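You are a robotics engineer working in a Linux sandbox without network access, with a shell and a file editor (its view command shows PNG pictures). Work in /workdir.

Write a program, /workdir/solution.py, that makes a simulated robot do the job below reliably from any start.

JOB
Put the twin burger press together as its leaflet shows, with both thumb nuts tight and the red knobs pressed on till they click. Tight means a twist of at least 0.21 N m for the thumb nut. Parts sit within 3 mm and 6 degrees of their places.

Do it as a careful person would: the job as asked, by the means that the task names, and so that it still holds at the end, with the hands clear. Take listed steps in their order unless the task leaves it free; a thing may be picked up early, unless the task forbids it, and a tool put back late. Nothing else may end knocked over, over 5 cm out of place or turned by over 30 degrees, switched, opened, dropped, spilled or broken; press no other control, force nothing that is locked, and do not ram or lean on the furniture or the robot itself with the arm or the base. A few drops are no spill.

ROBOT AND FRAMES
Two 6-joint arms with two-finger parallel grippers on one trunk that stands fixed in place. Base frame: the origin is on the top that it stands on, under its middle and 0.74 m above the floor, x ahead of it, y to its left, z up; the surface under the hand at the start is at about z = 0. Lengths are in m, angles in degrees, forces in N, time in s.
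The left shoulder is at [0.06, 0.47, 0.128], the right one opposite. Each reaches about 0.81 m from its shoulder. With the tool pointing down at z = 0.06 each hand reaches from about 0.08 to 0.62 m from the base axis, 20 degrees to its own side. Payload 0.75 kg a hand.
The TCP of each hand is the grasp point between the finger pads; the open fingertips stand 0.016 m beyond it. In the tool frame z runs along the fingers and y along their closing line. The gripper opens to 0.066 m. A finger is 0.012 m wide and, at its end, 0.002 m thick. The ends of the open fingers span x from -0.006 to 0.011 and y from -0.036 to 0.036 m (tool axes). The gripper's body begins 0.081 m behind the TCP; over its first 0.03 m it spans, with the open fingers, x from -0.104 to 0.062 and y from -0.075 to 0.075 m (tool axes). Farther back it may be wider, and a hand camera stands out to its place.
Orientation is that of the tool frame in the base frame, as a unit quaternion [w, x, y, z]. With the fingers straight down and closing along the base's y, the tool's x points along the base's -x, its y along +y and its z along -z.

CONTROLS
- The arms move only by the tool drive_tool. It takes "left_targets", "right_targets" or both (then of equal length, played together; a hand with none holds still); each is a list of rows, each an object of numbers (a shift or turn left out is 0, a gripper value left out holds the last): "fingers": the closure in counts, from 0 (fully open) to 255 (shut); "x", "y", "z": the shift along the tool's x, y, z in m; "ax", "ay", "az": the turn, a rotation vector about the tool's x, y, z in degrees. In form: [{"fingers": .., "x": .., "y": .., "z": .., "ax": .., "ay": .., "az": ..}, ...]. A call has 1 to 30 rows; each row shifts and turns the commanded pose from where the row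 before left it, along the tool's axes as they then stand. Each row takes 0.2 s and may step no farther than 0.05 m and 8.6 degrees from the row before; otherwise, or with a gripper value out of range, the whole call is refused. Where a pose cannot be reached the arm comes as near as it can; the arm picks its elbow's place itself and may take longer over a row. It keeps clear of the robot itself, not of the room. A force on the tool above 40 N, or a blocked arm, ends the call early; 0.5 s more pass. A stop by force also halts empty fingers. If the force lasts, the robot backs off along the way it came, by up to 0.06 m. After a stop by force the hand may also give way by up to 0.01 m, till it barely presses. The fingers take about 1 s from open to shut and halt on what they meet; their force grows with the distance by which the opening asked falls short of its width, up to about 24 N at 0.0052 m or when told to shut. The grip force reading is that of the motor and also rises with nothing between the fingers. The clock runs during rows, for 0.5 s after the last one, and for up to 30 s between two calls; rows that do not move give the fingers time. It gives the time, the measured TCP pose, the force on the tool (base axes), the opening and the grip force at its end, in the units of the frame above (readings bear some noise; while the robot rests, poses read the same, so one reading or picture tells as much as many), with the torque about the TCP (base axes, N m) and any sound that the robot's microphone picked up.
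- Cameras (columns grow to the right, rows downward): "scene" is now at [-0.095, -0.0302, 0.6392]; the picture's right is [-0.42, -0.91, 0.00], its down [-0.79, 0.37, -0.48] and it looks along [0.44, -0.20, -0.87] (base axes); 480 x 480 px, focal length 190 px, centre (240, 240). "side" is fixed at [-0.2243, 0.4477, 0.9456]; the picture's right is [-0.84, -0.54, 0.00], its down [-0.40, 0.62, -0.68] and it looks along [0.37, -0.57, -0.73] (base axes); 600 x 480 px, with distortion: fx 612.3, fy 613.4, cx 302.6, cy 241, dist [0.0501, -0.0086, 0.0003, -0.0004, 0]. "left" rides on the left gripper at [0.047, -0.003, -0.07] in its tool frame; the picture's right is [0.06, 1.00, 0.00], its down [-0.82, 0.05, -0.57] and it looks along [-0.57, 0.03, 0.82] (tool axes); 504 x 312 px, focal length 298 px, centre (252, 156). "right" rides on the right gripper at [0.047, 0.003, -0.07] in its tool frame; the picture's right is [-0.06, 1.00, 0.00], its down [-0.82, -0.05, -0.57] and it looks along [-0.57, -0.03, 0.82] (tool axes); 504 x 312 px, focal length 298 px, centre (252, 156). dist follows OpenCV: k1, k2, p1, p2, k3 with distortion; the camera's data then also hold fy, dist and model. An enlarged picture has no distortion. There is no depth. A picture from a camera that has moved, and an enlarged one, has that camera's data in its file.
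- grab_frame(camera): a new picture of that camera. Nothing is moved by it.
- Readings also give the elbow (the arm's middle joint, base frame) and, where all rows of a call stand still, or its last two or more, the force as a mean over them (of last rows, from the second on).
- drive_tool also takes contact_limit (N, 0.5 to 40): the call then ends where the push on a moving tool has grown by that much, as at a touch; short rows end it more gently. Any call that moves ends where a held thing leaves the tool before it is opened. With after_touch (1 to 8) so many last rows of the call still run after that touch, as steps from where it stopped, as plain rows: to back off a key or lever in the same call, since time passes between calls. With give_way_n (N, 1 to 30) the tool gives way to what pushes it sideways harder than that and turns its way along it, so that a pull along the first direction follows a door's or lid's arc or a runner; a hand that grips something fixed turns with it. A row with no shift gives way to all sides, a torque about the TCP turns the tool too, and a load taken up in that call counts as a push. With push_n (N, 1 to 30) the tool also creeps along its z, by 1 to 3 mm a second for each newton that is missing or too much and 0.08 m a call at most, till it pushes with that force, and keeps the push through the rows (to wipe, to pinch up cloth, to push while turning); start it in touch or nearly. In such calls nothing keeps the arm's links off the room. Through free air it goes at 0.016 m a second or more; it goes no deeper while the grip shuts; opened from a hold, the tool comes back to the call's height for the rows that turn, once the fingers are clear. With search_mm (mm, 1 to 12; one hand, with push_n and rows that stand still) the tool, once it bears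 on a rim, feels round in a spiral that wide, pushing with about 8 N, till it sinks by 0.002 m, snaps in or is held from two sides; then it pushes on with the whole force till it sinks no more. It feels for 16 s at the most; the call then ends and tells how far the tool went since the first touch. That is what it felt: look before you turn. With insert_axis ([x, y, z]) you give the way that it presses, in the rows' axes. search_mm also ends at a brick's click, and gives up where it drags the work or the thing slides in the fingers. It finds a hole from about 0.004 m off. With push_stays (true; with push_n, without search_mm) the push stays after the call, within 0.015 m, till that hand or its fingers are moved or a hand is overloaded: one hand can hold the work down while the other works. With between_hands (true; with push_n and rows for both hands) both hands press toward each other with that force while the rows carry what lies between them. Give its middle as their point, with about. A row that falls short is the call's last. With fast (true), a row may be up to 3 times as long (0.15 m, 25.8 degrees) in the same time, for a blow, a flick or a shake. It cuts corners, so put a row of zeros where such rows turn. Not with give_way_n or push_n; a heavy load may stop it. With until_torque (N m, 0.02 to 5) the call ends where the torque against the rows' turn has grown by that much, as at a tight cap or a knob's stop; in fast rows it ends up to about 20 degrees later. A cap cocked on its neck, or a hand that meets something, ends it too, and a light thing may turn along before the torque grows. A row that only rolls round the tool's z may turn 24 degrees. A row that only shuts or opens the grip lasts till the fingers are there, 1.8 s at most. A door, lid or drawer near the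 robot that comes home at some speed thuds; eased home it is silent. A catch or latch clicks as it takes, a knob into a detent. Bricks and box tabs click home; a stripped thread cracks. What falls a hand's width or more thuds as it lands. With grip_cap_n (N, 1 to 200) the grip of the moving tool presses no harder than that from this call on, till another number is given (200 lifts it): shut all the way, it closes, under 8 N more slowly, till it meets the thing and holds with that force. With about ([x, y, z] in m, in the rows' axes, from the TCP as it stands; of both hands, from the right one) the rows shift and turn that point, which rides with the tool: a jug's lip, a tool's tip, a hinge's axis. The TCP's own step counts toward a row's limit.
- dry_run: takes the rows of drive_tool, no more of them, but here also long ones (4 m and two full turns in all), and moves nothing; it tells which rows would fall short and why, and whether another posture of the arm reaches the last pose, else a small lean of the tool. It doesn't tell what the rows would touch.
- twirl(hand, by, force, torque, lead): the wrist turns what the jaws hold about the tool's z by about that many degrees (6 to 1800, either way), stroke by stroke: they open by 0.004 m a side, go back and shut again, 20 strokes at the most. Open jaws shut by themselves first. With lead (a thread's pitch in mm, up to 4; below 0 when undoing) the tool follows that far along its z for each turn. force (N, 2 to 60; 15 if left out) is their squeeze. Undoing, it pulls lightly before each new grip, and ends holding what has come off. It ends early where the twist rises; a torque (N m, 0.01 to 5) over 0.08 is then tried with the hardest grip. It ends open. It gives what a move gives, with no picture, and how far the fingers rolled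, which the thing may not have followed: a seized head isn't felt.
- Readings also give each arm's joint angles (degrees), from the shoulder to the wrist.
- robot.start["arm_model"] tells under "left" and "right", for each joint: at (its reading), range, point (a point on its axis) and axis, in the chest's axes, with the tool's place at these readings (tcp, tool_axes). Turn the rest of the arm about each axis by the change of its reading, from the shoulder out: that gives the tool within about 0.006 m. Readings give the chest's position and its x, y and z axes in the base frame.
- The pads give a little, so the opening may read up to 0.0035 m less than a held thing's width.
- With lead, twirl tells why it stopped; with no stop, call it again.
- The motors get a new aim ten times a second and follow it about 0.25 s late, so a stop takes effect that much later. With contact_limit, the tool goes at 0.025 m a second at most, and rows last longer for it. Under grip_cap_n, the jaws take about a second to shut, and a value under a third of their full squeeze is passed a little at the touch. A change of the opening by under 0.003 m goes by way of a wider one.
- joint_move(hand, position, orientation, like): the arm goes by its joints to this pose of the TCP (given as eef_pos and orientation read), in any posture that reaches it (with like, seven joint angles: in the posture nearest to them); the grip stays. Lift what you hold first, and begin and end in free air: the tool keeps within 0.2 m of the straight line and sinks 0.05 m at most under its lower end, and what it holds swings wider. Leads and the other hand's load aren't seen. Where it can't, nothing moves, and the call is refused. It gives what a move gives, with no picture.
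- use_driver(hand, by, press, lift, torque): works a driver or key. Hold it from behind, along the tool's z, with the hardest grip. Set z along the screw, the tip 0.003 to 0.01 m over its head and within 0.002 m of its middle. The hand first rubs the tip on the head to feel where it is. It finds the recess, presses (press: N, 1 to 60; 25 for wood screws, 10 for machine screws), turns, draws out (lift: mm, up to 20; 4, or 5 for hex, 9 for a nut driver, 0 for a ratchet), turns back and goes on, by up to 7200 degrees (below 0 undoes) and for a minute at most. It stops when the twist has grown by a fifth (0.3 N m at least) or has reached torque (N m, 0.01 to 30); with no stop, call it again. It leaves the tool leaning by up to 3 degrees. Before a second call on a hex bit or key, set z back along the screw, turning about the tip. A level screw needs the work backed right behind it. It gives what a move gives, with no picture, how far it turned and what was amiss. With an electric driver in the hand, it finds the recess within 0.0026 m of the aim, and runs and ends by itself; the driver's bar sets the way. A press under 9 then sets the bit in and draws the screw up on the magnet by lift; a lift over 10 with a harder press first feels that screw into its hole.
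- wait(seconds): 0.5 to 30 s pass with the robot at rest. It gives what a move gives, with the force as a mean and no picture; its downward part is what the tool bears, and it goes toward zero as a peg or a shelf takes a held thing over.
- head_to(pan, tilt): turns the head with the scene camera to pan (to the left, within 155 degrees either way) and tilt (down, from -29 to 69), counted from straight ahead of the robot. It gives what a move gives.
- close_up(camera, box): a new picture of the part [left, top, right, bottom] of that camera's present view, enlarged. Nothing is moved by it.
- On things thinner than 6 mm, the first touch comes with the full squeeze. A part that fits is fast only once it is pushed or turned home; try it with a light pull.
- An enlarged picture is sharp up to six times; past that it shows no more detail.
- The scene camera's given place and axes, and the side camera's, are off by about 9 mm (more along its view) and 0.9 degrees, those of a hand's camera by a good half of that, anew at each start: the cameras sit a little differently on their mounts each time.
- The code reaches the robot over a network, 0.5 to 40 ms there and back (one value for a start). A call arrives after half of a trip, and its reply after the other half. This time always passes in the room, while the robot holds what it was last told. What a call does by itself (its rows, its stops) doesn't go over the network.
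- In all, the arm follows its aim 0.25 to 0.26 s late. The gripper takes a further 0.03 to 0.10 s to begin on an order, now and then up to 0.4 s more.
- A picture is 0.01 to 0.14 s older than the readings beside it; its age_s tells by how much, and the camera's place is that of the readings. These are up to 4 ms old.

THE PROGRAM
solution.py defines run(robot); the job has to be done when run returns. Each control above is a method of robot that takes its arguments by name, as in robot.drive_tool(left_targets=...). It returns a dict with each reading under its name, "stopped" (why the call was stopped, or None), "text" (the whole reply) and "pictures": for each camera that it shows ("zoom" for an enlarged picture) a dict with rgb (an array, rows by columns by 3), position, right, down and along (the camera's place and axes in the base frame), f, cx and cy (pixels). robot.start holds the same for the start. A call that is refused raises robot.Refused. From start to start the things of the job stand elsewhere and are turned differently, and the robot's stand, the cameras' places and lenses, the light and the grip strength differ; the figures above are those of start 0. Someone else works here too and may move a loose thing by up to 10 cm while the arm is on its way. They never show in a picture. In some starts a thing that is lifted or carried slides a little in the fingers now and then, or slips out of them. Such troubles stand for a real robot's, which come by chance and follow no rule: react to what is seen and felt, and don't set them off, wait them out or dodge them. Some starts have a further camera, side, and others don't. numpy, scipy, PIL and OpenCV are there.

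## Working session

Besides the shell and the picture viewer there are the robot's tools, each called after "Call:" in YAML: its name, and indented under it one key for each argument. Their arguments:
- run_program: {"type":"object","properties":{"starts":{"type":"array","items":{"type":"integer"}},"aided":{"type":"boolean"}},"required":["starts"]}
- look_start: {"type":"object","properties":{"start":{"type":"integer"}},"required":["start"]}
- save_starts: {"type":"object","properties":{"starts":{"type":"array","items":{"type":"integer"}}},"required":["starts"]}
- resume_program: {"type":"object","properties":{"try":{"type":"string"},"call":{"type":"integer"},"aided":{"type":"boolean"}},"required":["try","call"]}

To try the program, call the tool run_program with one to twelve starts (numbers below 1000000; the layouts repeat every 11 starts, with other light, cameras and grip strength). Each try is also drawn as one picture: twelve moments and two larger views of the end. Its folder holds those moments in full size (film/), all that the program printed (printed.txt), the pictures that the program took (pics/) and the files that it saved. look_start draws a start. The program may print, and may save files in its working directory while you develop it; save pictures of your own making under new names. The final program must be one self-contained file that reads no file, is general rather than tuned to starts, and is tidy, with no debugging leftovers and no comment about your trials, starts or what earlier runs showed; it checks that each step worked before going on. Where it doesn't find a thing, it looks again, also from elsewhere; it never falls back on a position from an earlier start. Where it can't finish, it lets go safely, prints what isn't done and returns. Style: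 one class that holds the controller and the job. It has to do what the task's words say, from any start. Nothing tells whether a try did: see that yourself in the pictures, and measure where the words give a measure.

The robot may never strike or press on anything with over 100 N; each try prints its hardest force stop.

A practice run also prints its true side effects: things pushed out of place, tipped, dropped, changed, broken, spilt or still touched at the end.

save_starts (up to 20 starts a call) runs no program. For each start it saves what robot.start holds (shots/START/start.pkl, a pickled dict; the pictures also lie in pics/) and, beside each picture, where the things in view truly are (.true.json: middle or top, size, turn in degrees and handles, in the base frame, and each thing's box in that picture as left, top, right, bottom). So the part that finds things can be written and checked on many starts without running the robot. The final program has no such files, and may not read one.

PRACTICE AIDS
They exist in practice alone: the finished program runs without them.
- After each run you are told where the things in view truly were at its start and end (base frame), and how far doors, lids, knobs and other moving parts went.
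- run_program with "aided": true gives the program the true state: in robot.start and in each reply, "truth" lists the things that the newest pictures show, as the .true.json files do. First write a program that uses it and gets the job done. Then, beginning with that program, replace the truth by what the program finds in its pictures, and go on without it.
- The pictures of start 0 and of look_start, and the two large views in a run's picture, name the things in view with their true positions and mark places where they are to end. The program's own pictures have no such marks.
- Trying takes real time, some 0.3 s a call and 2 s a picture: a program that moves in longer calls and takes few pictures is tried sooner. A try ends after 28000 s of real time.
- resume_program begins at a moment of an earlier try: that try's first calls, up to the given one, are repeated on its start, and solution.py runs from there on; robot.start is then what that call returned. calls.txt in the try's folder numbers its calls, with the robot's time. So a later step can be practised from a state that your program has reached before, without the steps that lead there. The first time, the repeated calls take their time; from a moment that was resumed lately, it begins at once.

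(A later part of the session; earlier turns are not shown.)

Call:
run_program:
  starts: [89,90,91,92,93,94,95,96,97,98,99]

```text
start 89: the program ran to its end; ended at 1076 s after 865 calls; force stops 0; side effects: none; picture: runs/064_start89/film.png
truly, at the start (base frame, m): press base middle [0.26, -0.176, 0.051], turned -92.0 degrees; press bridge middle [0.058, -0.16, 0.005], turned 148.0 degrees; mould ring middle [0.278, 0.097, 0.016], turned 138.0 degrees; mould disc middle [0.385, 0.095, 0.005], turned -8.0 degrees; press plunger middle [0.173, -0.36, 0.047], turned 40.0 degrees; mould ring middle [0.397, -0.037, 0.016], turned 97.0 degrees; mould disc middle [0.191, 0.076, 0.005], turned -98.0 degrees; press plunger middle [0.231, -0.479, 0.047], turned -174.0 degrees; thumb nut middle [0.047, -0.338, 0.008], turned -101.0 degrees; push knob middle [0.301, -0.332, 0.013], turned -109.0 degrees; thumb nut middle [0.347, -0.194, 0.008], turned 27.0 degrees; push knob middle [0.352, -0.465, 0.013], turned 35.0 degrees; pump spout middle [0.369, 0.178, 0.011], turned -90.0 degrees; pump spout middle [0.259, 0.178, 0.011], turned -90.0 degrees; pump barrel middle [0.369, 0.265, 0.067], turned 90.0 degrees; pump barrel middle [0.321, 0.265, 0.067], turned 90.0 degrees
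truly, at the end (base frame, m): press base middle [0.256, -0.177, 0.051], turned -90.0 degrees; press bridge middle [0.256, -0.178, 0.085], turned 90.0 degrees; mould ring middle [0.256, -0.141, 0.033], turned 130.0 degrees; mould disc middle [0.256, -0.142, 0.022], turned -161.0 degrees; press plunger middle [0.256, -0.141, 0.074], turned 131.0 degrees; mould ring middle [0.256, -0.213, 0.033], turned 99.0 degrees; mould disc middle [0.256, -0.213, 0.022], turned -102.0 degrees; press plunger middle [0.256, -0.213, 0.074], turned -101.0 degrees; thumb nut middle [0.256, -0.265, 0.097], turned -161.0 degrees; push knob middle [0.256, -0.141, 0.125], turned -167.0 degrees; thumb nut middle [0.256, -0.089, 0.097], turned -110.0 degrees; push knob middle [0.256, -0.213, 0.125], turned 108.0 degrees; pump stand middle [0.283, 0.41, 0.02], turned -90.0 degrees; pump barrel middle [0.321, 0.265, 0.067], turned 90.0 degrees; pump barrel middle [0.369, 0.265, 0.067], turned 90.0 degrees; pump plunger middle [0.273, 0.265, 0.061], turned 90.0 degrees
The press is put together.

start 90: the program ran to its end; ended at 1217 s after 981 calls; force stops 0; side effects: none; picture: runs/064_start90/film.png
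truly, at the start (base frame, m): press base middle [0.34, -0.202, 0.051], turned 96.0 degrees; press bridge middle [0.037, -0.3, 0.005], turned 86.0 degrees; mould ring middle [0.149, -0.043, 0.016], turned -151.0 degrees; mould disc middle [0.224, -0.186, 0.005], turned -105.0 degrees; press plunger middle [0.16, -0.573, 0.047], turned -58.0 degrees; mould ring middle [0.22, 0.054, 0.016], turned -176.0 degrees; mould disc middle [0.394, 0.007, 0.005], turned -170.0 degrees; press plunger middle [0.165, -0.402, 0.047], turned 108.0 degrees; thumb nut middle [0.486, -0.439, 0.008], turned -6.0 degrees; push knob middle [0.2, -0.334, 0.013], turned -147.0 degrees; thumb nut middle [0.39, -0.478, 0.008], turned -165.0 degrees; push knob middle [0.326, -0.507, 0.013], turned 119.0 degrees; mustard jar middle [0.34, 0.515, 0.053], turned -93.0 degrees; pump stand middle [0.333, 0.36, 0.02], turned -90.0 degrees; pump barrel middle [0.419, 0.215, 0.067], turned 90.0 degrees; pump barrel middle [0.371, 0.215, 0.067], turned 90.0 degrees
truly, at the end (base frame, m): press base middle [0.339, -0.202, 0.051], turned 96.0 degrees; press bridge middle [0.339, -0.202, 0.085], turned 96.0 degrees; mould ring middle [0.343, -0.238, 0.033], turned -175.0 degrees; mould disc middle [0.343, -0.239, 0.022], turned -130.0 degrees; press plunger middle [0.343, -0.238, 0.074], turned -92.0 degrees; mould ring middle [0.336, -0.166, 0.033], turned 60.0 degrees; mould disc middle [0.335, -0.167, 0.022], turned 16.0 degrees; press plunger middle [0.336, -0.166, 0.074], turned 16.0 degrees; thumb nut middle [0.33, -0.115, 0.097], turned -103.0 degrees; push knob middle [0.336, -0.166, 0.125], turned 101.0 degrees; thumb nut middle [0.348, -0.29, 0.097], turned -89.0 degrees; push knob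 middle [0.343, -0.238, 0.125], turned -152.0 degrees; mustard jar middle [0.34, 0.515, 0.053], turned -93.0 degrees; pump stand middle [0.333, 0.36, 0.02], turned -90.0 degrees; pump barrel middle [0.419, 0.215, 0.067], turned 90.0 degrees; pump barrel middle [0.371, 0.215, 0.067], turned 90.0 degrees
Setback with a bridge: the arm stopped: stopped in row 19 (right hand): the held thing left the tool; the commanded pose is now the measured one.
Setback with a nut: the nut is not where it was.
The press is put together.

start 91: the program ran to its end; ended at 974 s after 768 calls; force stops 0; side effects: none; picture: runs/064_start91/film.png
truly, at the start (base frame, m): press base middle [0.239, -0.25, 0.051], turned -85.0 degrees; press bridge middle [0.316, 0.026, 0.005], turned -33.0 degrees; mould ring middle [0.359, -0.244, 0.016], turned -102.0 degrees; mould disc middle [0.095, 0.016, 0.005], turned 113.0 degrees; press plunger middle [0.268, -0.455, 0.047], turned 170.0 degrees; mould ring middle [0.082, -0.3, 0.016], turned 158.0 degrees; mould disc middle [0.087, -0.132, 0.005], turned 146.0 degrees; press plunger middle [0.375, -0.145, 0.047], turned 161.0 degrees; thumb nut middle [0.184, -0.514, 0.008], turned 81.0 degrees; push knob middle [0.335, -0.368, 0.013], turned -174.0 degrees; thumb nut middle [0.304, -0.531, 0.008], turned 118.0 degrees; push knob middle [0.37, -0.449, 0.013], turned 3.0 degrees; pump spout middle [0.259, 0.178, 0.011], turned -90.0 degrees; pump spout middle [0.369, 0.178, 0.011], turned -90.0 degrees; pump barrel middle [0.321, 0.265, 0.067], turned 90.0 degrees; pump plunger middle [0.273, 0.265, 0.061], turned 90.0 degrees
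truly, at the end (base frame, m): press base middle [0.237, -0.25, 0.051], turned -84.0 degrees; press bridge middle [0.237, -0.25, 0.085], turned -84.0 degrees; mould ring middle [0.234, -0.214, 0.033], turned 174.0 degrees; mould disc middle [0.235, -0.214, 0.022], turned -2.0 degrees; press plunger middle [0.241, -0.286, 0.074], turned -145.0 degrees; mould ring middle [0.241, -0.286, 0.033], turned 143.0 degrees; mould disc middle [0.241, -0.286, 0.022], turned 146.0 degrees; press plunger middle [0.234, -0.214, 0.074], turned 45.0 degrees; thumb nut middle [0.228, -0.163, 0.097], turned -13.0 degrees; push knob middle [0.234, -0.214, 0.125], turned 100.0 degrees; thumb nut middle [0.246, -0.338, 0.097], turned 65.0 degrees; push knob middle [0.241, -0.286, 0.125], turned 30.0 degrees; pump stand middle [0.283, 0.41, 0.02], turned -90.0 degrees; pump barrel middle [0.321, 0.265, 0.067], turned 90.0 degrees; pump barrel middle [0.369, 0.265, 0.067], turned 90.0 degrees; pump plunger middle [0.273, 0.265, 0.061], turned 90.0 degrees
The press is put together.

start 92: the program ran to its end; ended at 1105 s after 872 calls; force stops 0; side effects: none; picture: runs/064_start92/film.png
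truly, at the start (base frame, m): press base middle [0.192, -0.173, 0.051], turned -17.0 degrees; press bridge middle [0.398, -0.017, 0.005], turned -87.0 degrees; mould ring middle [0.356, -0.303, 0.016], turned 26.0 degrees; mould disc middle [0.32, 0.099, 0.005], turned 172.0 degrees; press plunger middle [0.212, -0.021, 0.047], turned -147.0 degrees; mould ring middle [0.328, 0.001, 0.016], turned -100.0 degrees; mould disc middle [0.22, 0.095, 0.005], turned 48.0 degrees; press plunger middle [0.107, -0.301, 0.047], turned -123.0 degrees; thumb nut middle [0.005, -0.355, 0.008], turned -100.0 degrees; push knob middle [0.495, -0.429, 0.013], turned -101.0 degrees; thumb nut middle [0.323, -0.485, 0.008], turned -39.0 degrees; push knob middle [0.198, -0.426, 0.013], turned -134.0 degrees; pump spout middle [0.309, 0.178, 0.011], turned -90.0 degrees; valve ball middle [0.217, 0.217, 0.019], turned 90.0 degrees; pump plunger middle [0.275, 0.265, 0.061], turned 90.0 degrees; pump plunger middle [0.323, 0.265, 0.061], turned 90.0 degrees
truly, at the end (base frame, m): press base middle [0.191, -0.174, 0.051], turned -16.0 degrees; press bridge middle [0.191, -0.174, 0.085], turned 164.0 degrees; mould ring middle [0.225, -0.184, 0.033], turned 119.0 degrees; mould disc middle [0.157, -0.165, 0.022], turned 107.0 degrees; press plunger middle [0.226, -0.183, 0.074], turned -72.0 degrees; mould ring middle [0.157, -0.164, 0.033], turned -136.0 degrees; mould disc middle [0.225, -0.183, 0.022], turned 75.0 degrees; press plunger middle [0.157, -0.163, 0.074], turned -26.0 degrees; thumb nut middle [0.106, -0.151, 0.097], turned 97.0 degrees; push knob middle [0.226, -0.183, 0.125], turned 113.0 degrees; thumb nut middle [0.276, -0.198, 0.097], turned 68.0 degrees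; push knob middle [0.157, -0.163, 0.125], turned -171.0 degrees; pump stand middle [0.333, 0.41, 0.02], turned -90.0 degrees; drip pan middle [0.216, 0.41, 0.008], turned -92.0 degrees; pump barrel middle [0.371, 0.265, 0.067], turned 90.0 degrees; pump plunger middle [0.323, 0.265, 0.061], turned 90.0 degrees
The press is put together.

start 93: the program ran to its end; ended at 1024 s after 846 calls; force stops 0; side effects: none; picture: runs/064_start93/film.png
truly, at the start (base frame, m): press base middle [0.223, -0.216, 0.051], turned -5.0 degrees; press bridge middle [0.408, -0.284, 0.005], turned -75.0 degrees; mould ring middle [0.074, -0.094, 0.016], turned 93.0 degrees; mould disc middle [0.195, 0.071, 0.005], turned 80.0 degrees; press plunger middle [0.148, -0.379, 0.047], turned -83.0 degrees; mould ring middle [0.24, -0.064, 0.016], turned -153.0 degrees; mould disc middle [0.396, -0.114, 0.005], turned 85.0 degrees; press plunger middle [0.387, -0.47, 0.047], turned 87.0 degrees; thumb nut middle [0.234, -0.309, 0.008], turned 92.0 degrees; push knob middle [0.195, -0.507, 0.013], turned -141.0 degrees; thumb nut middle [0.255, -0.419, 0.008], turned 137.0 degrees; push knob middle [0.405, -0.585, 0.013], turned -40.0 degrees; pump stand middle [0.333, 0.36, 0.02], turned -90.0 degrees; pump barrel middle [0.419, 0.215, 0.067], turned 90.0 degrees; pump barrel middle [0.371, 0.215, 0.067], turned 90.0 degrees; drip pan middle [0.216, 0.36, 0.008], turned -92.0 degrees
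truly, at the end (base frame, m): press base middle [0.221, -0.22, 0.051], turned -5.0 degrees; press bridge middle [0.22, -0.22, 0.085], turned 175.0 degrees; mould ring middle [0.186, -0.217, 0.033], turned 125.0 degrees; mould disc middle [0.257, -0.224, 0.022], turned 105.0 degrees; press plunger middle [0.185, -0.216, 0.074], turned -108.0 degrees; mould ring middle [0.257, -0.223, 0.033], turned -88.0 degrees; mould disc middle [0.186, -0.218, 0.022], turned 81.0 degrees; press plunger middle [0.257, -0.223, 0.074], turned -119.0 degrees; thumb nut middle [0.134, -0.212, 0.097], turned 135.0 degrees; push knob middle [0.185, -0.216, 0.125], turned -107.0 degrees; thumb nut middle [0.309, -0.228, 0.097], turned -124.0 degrees; push knob middle [0.257, -0.222, 0.125], turned -5.0 degrees; pump stand middle [0.333, 0.36, 0.02], turned -90.0 degrees; pump barrel middle [0.419, 0.215, 0.067], turned 90.0 degrees; pump barrel middle [0.371, 0.215, 0.067], turned 90.0 degrees; drip pan middle [0.216, 0.36, 0.008], turned -92.0 degrees
The press is put together.

start 94: the program ran to its end; ended at 1044 s after 872 calls; force stops 0; side effects: none; picture: runs/064_start94/film.png
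truly, at the start (base frame, m): press base middle [0.303, -0.265, 0.051], turned -93.0 degrees; press bridge middle [0.212, -0.268, 0.005], turned -89.0 degrees; mould ring middle [0.319, -0.104, 0.016], turned 90.0 degrees; mould disc middle [0.289, -0.005, 0.005], turned 26.0 degrees; press plunger middle [0.311, -0.502, 0.047], turned 116.0 degrees; mould ring middle [0.101, -0.288, 0.016], turned 144.0 degrees; mould disc middle [0.15, 0.115, 0.005], turned -43.0 degrees; press plunger middle [0.158, -0.548, 0.047], turned -123.0 degrees; thumb nut middle [0.401, -0.219, 0.008], turned -122.0 degrees; push knob middle [0.399, -0.364, 0.013], turned 172.0 degrees; thumb nut middle [0.361, -0.42, 0.008], turned -23.0 degrees; push knob middle [0.499, -0.457, 0.013], turned 34.0 degrees; mustard jar middle [0.34, 0.515, 0.053], turned -93.0 degrees; pump stand middle [0.333, 0.36, 0.02], turned -90.0 degrees; ketchup jar middle [0.24, 0.515, 0.053], turned -86.0 degrees; pump barrel middle [0.419, 0.215, 0.067], turned 90.0 degrees
truly, at the end (base frame, m): press base middle [0.301, -0.265, 0.051], turned -93.0 degrees; press bridge middle [0.302, -0.264, 0.085], turned -93.0 degrees; mould ring middle [0.3, -0.3, 0.033], turned 89.0 degrees; mould disc middle [0.3, -0.301, 0.022], turned 10.0 degrees; press plunger middle [0.303, -0.228, 0.074], turned 49.0 degrees; mould ring middle [0.304, -0.228, 0.033], turned 15.0 degrees; mould disc middle [0.303, -0.228, 0.022], turned 174.0 degrees; press plunger middle [0.301, -0.299, 0.074], turned -12.0 degrees; thumb nut middle [0.306, -0.177, 0.097], turned 100.0 degrees; push knob middle [0.303, -0.228, 0.125], turned 79.0 degrees; thumb nut middle [0.297, -0.353, 0.097], turned 14.0 degrees; push knob middle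 [0.301, -0.299, 0.125], turned 103.0 degrees; mustard jar middle [0.34, 0.515, 0.053], turned -93.0 degrees; pump stand middle [0.333, 0.36, 0.02], turned -90.0 degrees; ketchup jar middle [0.24, 0.515, 0.053], turned -86.0 degrees; pump barrel middle [0.419, 0.215, 0.067], turned 90.0 degrees
Setback with a plunger: the fingers met something at the plunger.
The press is put together.

start 95: the program ran to its end; ended at 984 s after 790 calls; force stops 0; side effects: none; picture: runs/064_start95/film.png
truly, at the start (base frame, m): press base middle [0.306, -0.248, 0.051], turned -95.0 degrees; press bridge middle [0.203, -0.233, 0.005], turned -88.0 degrees; mould ring middle [0.071, -0.191, 0.016], turned 72.0 degrees; mould disc middle [0.234, -0.063, 0.005], turned 45.0 degrees; press plunger middle [0.517, -0.5, 0.047], turned 49.0 degrees; mould ring middle [0.415, -0.185, 0.016], turned -125.0 degrees; mould disc middle [0.358, 0.071, 0.005], turned 88.0 degrees; press plunger middle [0.421, -0.475, 0.047], turned 48.0 degrees; thumb nut middle [0.219, -0.429, 0.008], turned 157.0 degrees; push knob middle [0.415, -0.279, 0.013], turned 158.0 degrees; thumb nut middle [0.43, -0.342, 0.008], turned -112.0 degrees; push knob middle [0.248, -0.572, 0.013], turned -147.0 degrees; pump spout middle [0.309, 0.128, 0.011], turned -90.0 degrees; pump plunger middle [0.275, 0.215, 0.061], turned 90.0 degrees; pump plunger middle [0.323, 0.215, 0.061], turned 90.0 degrees; pump barrel middle [0.371, 0.215, 0.067], turned 90.0 degrees
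truly, at the end (base frame, m): press base middle [0.305, -0.248, 0.051], turned -95.0 degrees; press bridge middle [0.305, -0.248, 0.085], turned -95.0 degrees; mould ring middle [0.309, -0.212, 0.033], turned -47.0 degrees; mould disc middle [0.302, -0.284, 0.022], turned 120.0 degrees; press plunger middle [0.303, -0.283, 0.074], turned 133.0 degrees; mould ring middle [0.302, -0.284, 0.033], turned -120.0 degrees; mould disc middle [0.308, -0.211, 0.022], turned 82.0 degrees; press plunger middle [0.31, -0.211, 0.074], turned -31.0 degrees; thumb nut middle [0.297, -0.336, 0.097], turned -112.0 degrees; push knob middle [0.31, -0.211, 0.125], turned 53.0 degrees; thumb nut middle [0.313, -0.161, 0.097], turned 113.0 degrees; push knob middle [0.303, -0.283, 0.125], turned -142.0 degrees; mustard jar middle [0.34, 0.515, 0.053], turned -93.0 degrees; ketchup jar middle [0.24, 0.515, 0.053], turned -86.0 degrees; pump stand middle [0.333, 0.36, 0.02], turned -90.0 degrees; drip pan middle [0.216, 0.36, 0.008], turned -92.0 degrees
Setback with a ring: the ring is not where it was.
The press is put together.

start 96: the program ran to its end; ended at 976 s after 805 calls; force stops 0; side effects: none; picture: runs/064_start96/film.png
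truly, at the start (base frame, m): press base middle [0.211, -0.104, 0.051], turned 1.0 degrees; press bridge middle [0.085, -0.288, 0.005], turned 87.0 degrees; mould ring middle [0.39, -0.023, 0.016], turned -26.0 degrees; mould disc middle [0.432, -0.178, 0.005], turned 141.0 degrees; press plunger middle [0.312, -0.355, 0.047], turned 84.0 degrees; mould ring middle [0.437, -0.334, 0.016], turned 105.0 degrees; mould disc middle [0.297, 0.008, 0.005], turned 84.0 degrees; press plunger middle [0.23, -0.541, 0.047], turned -53.0 degrees; thumb nut middle [0.457, -0.443, 0.008], turned -173.0 degrees; push knob middle [0.184, -0.352, 0.013], turned 67.0 degrees; thumb nut middle [0.201, -0.442, 0.008], turned 54.0 degrees; push knob middle [0.3, -0.28, 0.013], turned -126.0 degrees; mustard jar middle [0.34, 0.515, 0.053], turned -93.0 degrees; pump stand middle [0.333, 0.36, 0.02], turned -90.0 degrees; pump barrel middle [0.419, 0.215, 0.067], turned 90.0 degrees; pump barrel middle [0.371, 0.215, 0.067], turned 90.0 degrees
truly, at the end (base frame, m): press base middle [0.211, -0.113, 0.051], turned 2.0 degrees; press bridge middle [0.21, -0.114, 0.085], turned 1.0 degrees; mould ring middle [0.175, -0.114, 0.033], turned -31.0 degrees; mould disc middle [0.245, -0.111, 0.022], turned -88.0 degrees; press plunger middle [0.174, -0.114, 0.074], turned 77.0 degrees; mould ring middle [0.246, -0.112, 0.033], turned -132.0 degrees; mould disc middle [0.174, -0.113, 0.022], turned 15.0 degrees; press plunger middle [0.246, -0.112, 0.074], turned 131.0 degrees; thumb nut middle [0.298, -0.111, 0.097], turned -25.0 degrees; push knob middle [0.246, -0.112, 0.125], turned 141.0 degrees; thumb nut middle [0.123, -0.116, 0.097], turned 59.0 degrees; push knob middle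 [0.174, -0.114, 0.125], turned -143.0 degrees; mustard jar middle [0.34, 0.515, 0.053], turned -93.0 degrees; pump stand middle [0.333, 0.36, 0.02], turned -90.0 degrees; pump barrel middle [0.419, 0.215, 0.067], turned 90.0 degrees; pump barrel middle [0.371, 0.215, 0.067], turned 90.0 degrees
The press is put together.

start 97: the program ran to its end; ended at 970 s after 789 calls; force stops 0; side effects: none; picture: runs/064_start97/film.png
truly, at the start (base frame, m): press base middle [0.333, -0.275, 0.051], turned -86.0 degrees; press bridge middle [0.093, -0.167, 0.005], turned 143.0 degrees; mould ring middle [0.515, 0.013, 0.016], turned 21.0 degrees; mould disc middle [0.311, 0.075, 0.005], turned -96.0 degrees; press plunger middle [0.224, -0.427, 0.047], turned 34.0 degrees; mould ring middle [0.288, -0.062, 0.016], turned 100.0 degrees; mould disc middle [0.125, -0.038, 0.005], turned -168.0 degrees; press plunger middle [0.392, -0.506, 0.047], turned 88.0 degrees; thumb nut middle [0.266, -0.514, 0.008], turned 14.0 degrees; push knob middle [0.158, -0.295, 0.013], turned -99.0 degrees; thumb nut middle [0.244, -0.353, 0.008], turned -115.0 degrees; push knob middle [0.378, -0.429, 0.013], turned -95.0 degrees; mustard jar middle [0.34, 0.565, 0.053], turned -93.0 degrees; pump stand middle [0.332, 0.41, 0.02], turned -90.0 degrees; ketchup jar middle [0.24, 0.565, 0.053], turned -86.0 degrees; pump barrel middle [0.419, 0.265, 0.067], turned 90.0 degrees
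truly, at the end (base frame, m): press base middle [0.331, -0.275, 0.051], turned -85.0 degrees; press bridge middle [0.331, -0.274, 0.085], turned 96.0 degrees; mould ring middle [0.328, -0.238, 0.033], turned -74.0 degrees; mould disc middle [0.327, -0.238, 0.022], turned 117.0 degrees; press plunger middle [0.328, -0.238, 0.074], turned -42.0 degrees; mould ring middle [0.335, -0.31, 0.033], turned 93.0 degrees; mould disc middle [0.335, -0.31, 0.022], turned 156.0 degrees; press plunger middle [0.335, -0.31, 0.074], turned 132.0 degrees; thumb nut middle [0.34, -0.362, 0.097], turned 16.0 degrees; push knob middle [0.328, -0.238, 0.125], turned 135.0 degrees; thumb nut middle [0.323, -0.187, 0.097], turned 82.0 degrees; push knob middle [0.335, -0.31, 0.125], turned -1.0 degrees; mustard jar middle [0.34, 0.565, 0.053], turned -93.0 degrees; pump stand middle [0.332, 0.41, 0.02], turned -90.0 degrees; pump barrel middle [0.419, 0.265, 0.067], turned 90.0 degrees; pump barrel middle [0.371, 0.265, 0.067], turned 90.0 degrees
The press is put together.

start 98: the program ran to its end; ended at 1146 s after 939 calls; force stops 0; side effects: none; picture: runs/064_start98/film.png
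truly, at the start (base frame, m): press base middle [0.252, -0.171, 0.051], turned -92.0 degrees; press bridge middle [0.147, -0.105, 0.005], turned 84.0 degrees; mould ring middle [0.355, -0.075, 0.016], turned -170.0 degrees; mould disc middle [0.092, 0.12, 0.005], turned 26.0 degrees; press plunger middle [0.195, -0.537, 0.047], turned 153.0 degrees; mould ring middle [0.37, -0.266, 0.016], turned -102.0 degrees; mould disc middle [0.059, -0.254, 0.005], turned 1.0 degrees; press plunger middle [0.379, -0.415, 0.047], turned -69.0 degrees; thumb nut middle [0.207, -0.35, 0.008], turned 175.0 degrees; push knob middle [0.357, -0.524, 0.013], turned -105.0 degrees; thumb nut middle [0.19, -0.454, 0.008], turned -88.0 degrees; push knob middle [0.459, -0.457, 0.013], turned 162.0 degrees; mustard jar middle [0.29, 0.565, 0.053], turned -93.0 degrees; sauce pump leaflet middle [0.599, 0.41, 0.133], turned -90.0 degrees; pump stand middle [0.283, 0.41, 0.02], turned -90.0 degrees; pump barrel middle [0.369, 0.265, 0.067], turned 90.0 degrees
truly, at the end (base frame, m): press base middle [0.251, -0.171, 0.051], turned -92.0 degrees; press bridge middle [0.252, -0.17, 0.085], turned 87.0 degrees; mould ring middle [0.253, -0.134, 0.033], turned 88.0 degrees; mould disc middle [0.253, -0.135, 0.022], turned -118.0 degrees; press plunger middle [0.25, -0.206, 0.074], turned -138.0 degrees; mould ring middle [0.25, -0.206, 0.033], turned -84.0 degrees; mould disc middle [0.25, -0.207, 0.022], turned -90.0 degrees; press plunger middle [0.254, -0.134, 0.074], turned -150.0 degrees; thumb nut middle [0.255, -0.083, 0.097], turned 108.0 degrees; push knob middle [0.25, -0.206, 0.125], turned -97.0 degrees; thumb nut middle [0.248, -0.259, 0.097], turned -61.0 degrees; push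 knob middle [0.254, -0.134, 0.125], turned 92.0 degrees; mustard jar middle [0.29, 0.565, 0.053], turned -93.0 degrees; sauce pump leaflet middle [0.599, 0.41, 0.133], turned -90.0 degrees; pump stand middle [0.283, 0.41, 0.02], turned -90.0 degrees; pump barrel middle [0.369, 0.265, 0.067], turned 90.0 degrees
Setback with a disc: the fingers missed the disc.
The press is put together.

start 99: the program ran to its end; ended at 1125 s after 869 calls; force stops 0; side effects: none; picture: runs/064_start99/film.png
truly, at the start (base frame, m): press base middle [0.265, -0.21, 0.051], turned -90.0 degrees; press bridge middle [0.089, -0.279, 0.005], turned -180.0 degrees; mould ring middle [0.319, 0.08, 0.016], turned -7.0 degrees; mould disc middle [0.33, -0.006, 0.005], turned 10.0 degrees; press plunger middle [0.136, -0.077, 0.047], turned 132.0 degrees; mould ring middle [0.159, 0.114, 0.016], turned -7.0 degrees; mould disc middle [0.109, -0.2, 0.005], turned -34.0 degrees; press plunger middle [0.235, -0.411, 0.047], turned -27.0 degrees; thumb nut middle [0.318, -0.45, 0.008], turned -168.0 degrees; push knob middle [0.382, -0.3, 0.013], turned -65.0 degrees; thumb nut middle [0.036, -0.345, 0.008], turned -17.0 degrees; push knob middle [0.403, -0.405, 0.013], turned 122.0 degrees; pump spout middle [0.259, 0.178, 0.011], turned -90.0 degrees; pump spout middle [0.369, 0.178, 0.011], turned -90.0 degrees; pump barrel middle [0.321, 0.265, 0.067], turned 90.0 degrees; pump plunger middle [0.273, 0.265, 0.061], turned 90.0 degrees
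truly, at the end (base frame, m): press base middle [0.263, -0.21, 0.051], turned -90.0 degrees; press bridge middle [0.263, -0.211, 0.085], turned -90.0 degrees; mould ring middle [0.263, -0.246, 0.033], turned -116.0 degrees; mould disc middle [0.263, -0.175, 0.022], turned -132.0 degrees; press plunger middle [0.264, -0.175, 0.074], turned -20.0 degrees; mould ring middle [0.264, -0.174, 0.033], turned -131.0 degrees; mould disc middle [0.262, -0.246, 0.022], turned -63.0 degrees; press plunger middle [0.263, -0.247, 0.074], turned 55.0 degrees; thumb nut middle [0.263, -0.298, 0.097], turned -151.0 degrees; push knob middle [0.264, -0.175, 0.125], turned -170.0 degrees; thumb nut middle [0.264, -0.122, 0.097], turned 117.0 degrees; push knob middle [0.263, -0.247, 0.125], turned 144.0 degrees; pump stand middle [0.283, 0.41, 0.02], turned -90.0 degrees; pump barrel middle [0.321, 0.265, 0.067], turned 90.0 degrees; pump barrel middle [0.369, 0.265, 0.067], turned 90.0 degrees; pump plunger middle [0.273, 0.265, 0.061], turned 90.0 degrees
Setback with a bridge: the bridge has slipped out.
Setback with a bridge: the arm stopped: stopped in row 1 (right hand): the held thing left the tool; the commanded pose is now the measured one.
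The press is put together.
```

View /workdir/runs/064_start99/film.png

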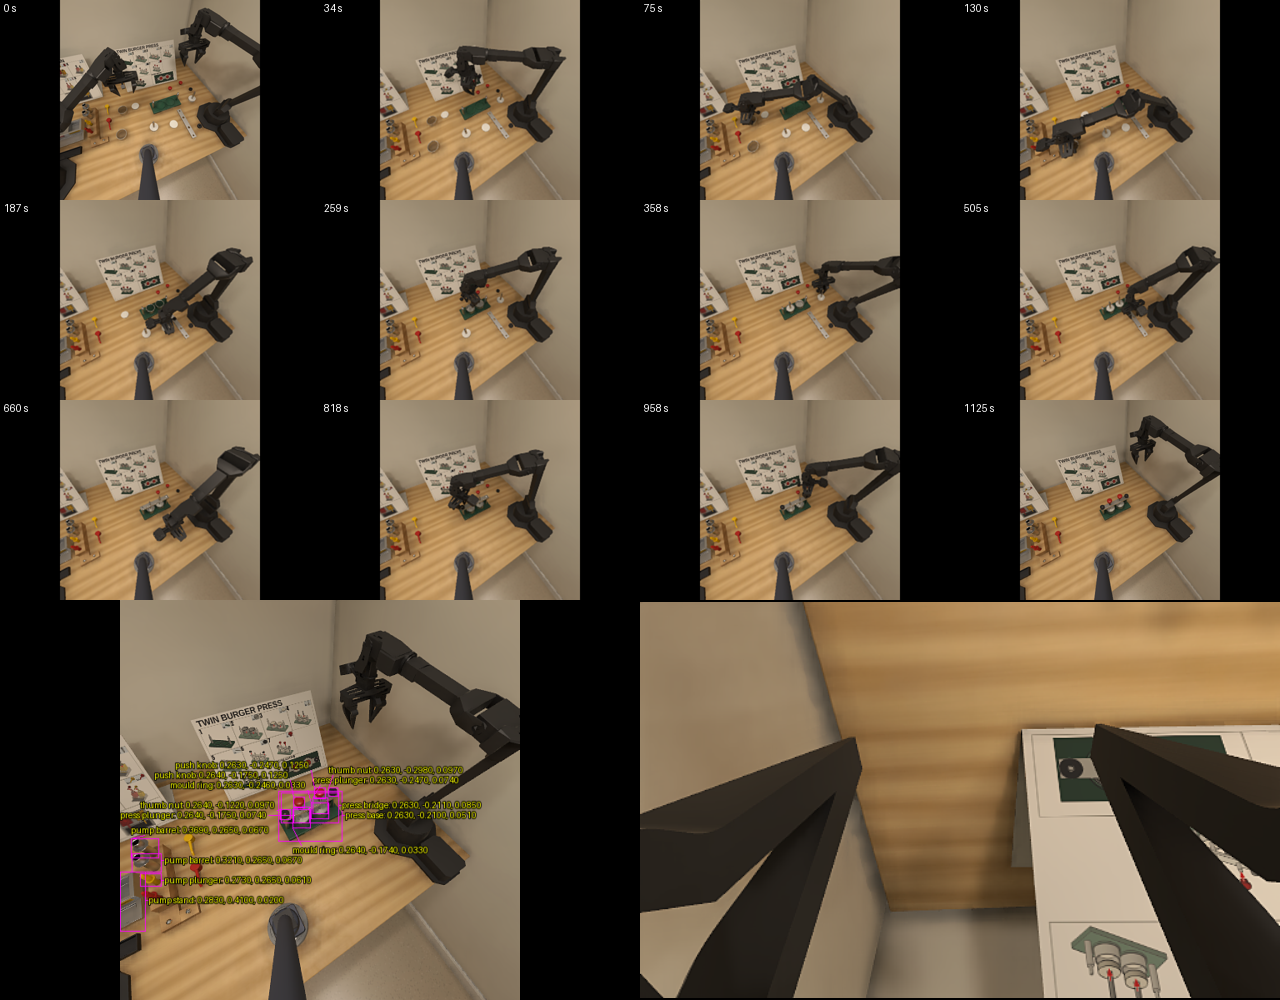

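```bash
cd /workdir && ls; ls runs/001* runs/002* | head -40; ls runs/001*/pics | head -30
```

```text
__pycache__
build.sh
dev
keep_v4.py
keep_v5.py
keep_v6.py
mont.py
pics
press.py
runs
shots
solution.py
src
src_v1
src_v2
src_v3
src_v4
start0
tmp
runs/002_start1:
picsls: cannot access 'runs/001*': No such file or directory
ls: cannot access 'runs/001*/pics': No such file or directory
```

```bash
cd /workdir && ls runs | head -8; ls runs/00[0-3]*/pics | head -60 | tr '\n' ' '; ls pics tmp | head -40 | tr '\n' ' '
```

```text
002_start1
003_start0
004_start0
005_start0
006_start0
006_start2
006_start5
007_start1
runs/002_start1/pics: 000_left.json 000_left.png 000_right.json 000_right.png 000_scene.json 000_scene.png 000_side.json 000_side.png  runs/003_start0/pics: 000_left.json 000_left.png 000_right.json 000_right.png 000_scene.json 000_scene.png 000_side.json 000_side.png 001_zoom.json 001_zoom.png 002_zoom.json 002_zoom.png 003_zoom.json 003_zoom.png 004_zoom.json 004_zoom.png 005_zoom.json 005_zoom.png 006_zoom.json 006_zoom.png 007_zoom.json 007_zoom.png 009_zoom.json 009_zoom.png 010_zoom.json 010_zoom.png 011_zoom.json 011_zoom.png 012_scene.json 012_scene.png pics:  tmp: a.jpg a.png b.png c.png cal.pkl cal0.pkl cal1.pkl cal2.pkl e1.py fake held.pkl shape.pkl views.pkl 
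```

```bash
cd /workdir && python3 - <<'E'
import cv2,numpy as np
ims=[cv2.resize(cv2.imread(f'runs/003_start0/pics/{n:03d}_zoom.png'),(520,520)) for n in (1,2,3,4,5,6)]
cv2.imwrite('/tmp/m.jpg',np.vstack([np.hstack(ims[:3]),np.hstack(ims[3:])]))
E
```

```text
(no output)
```

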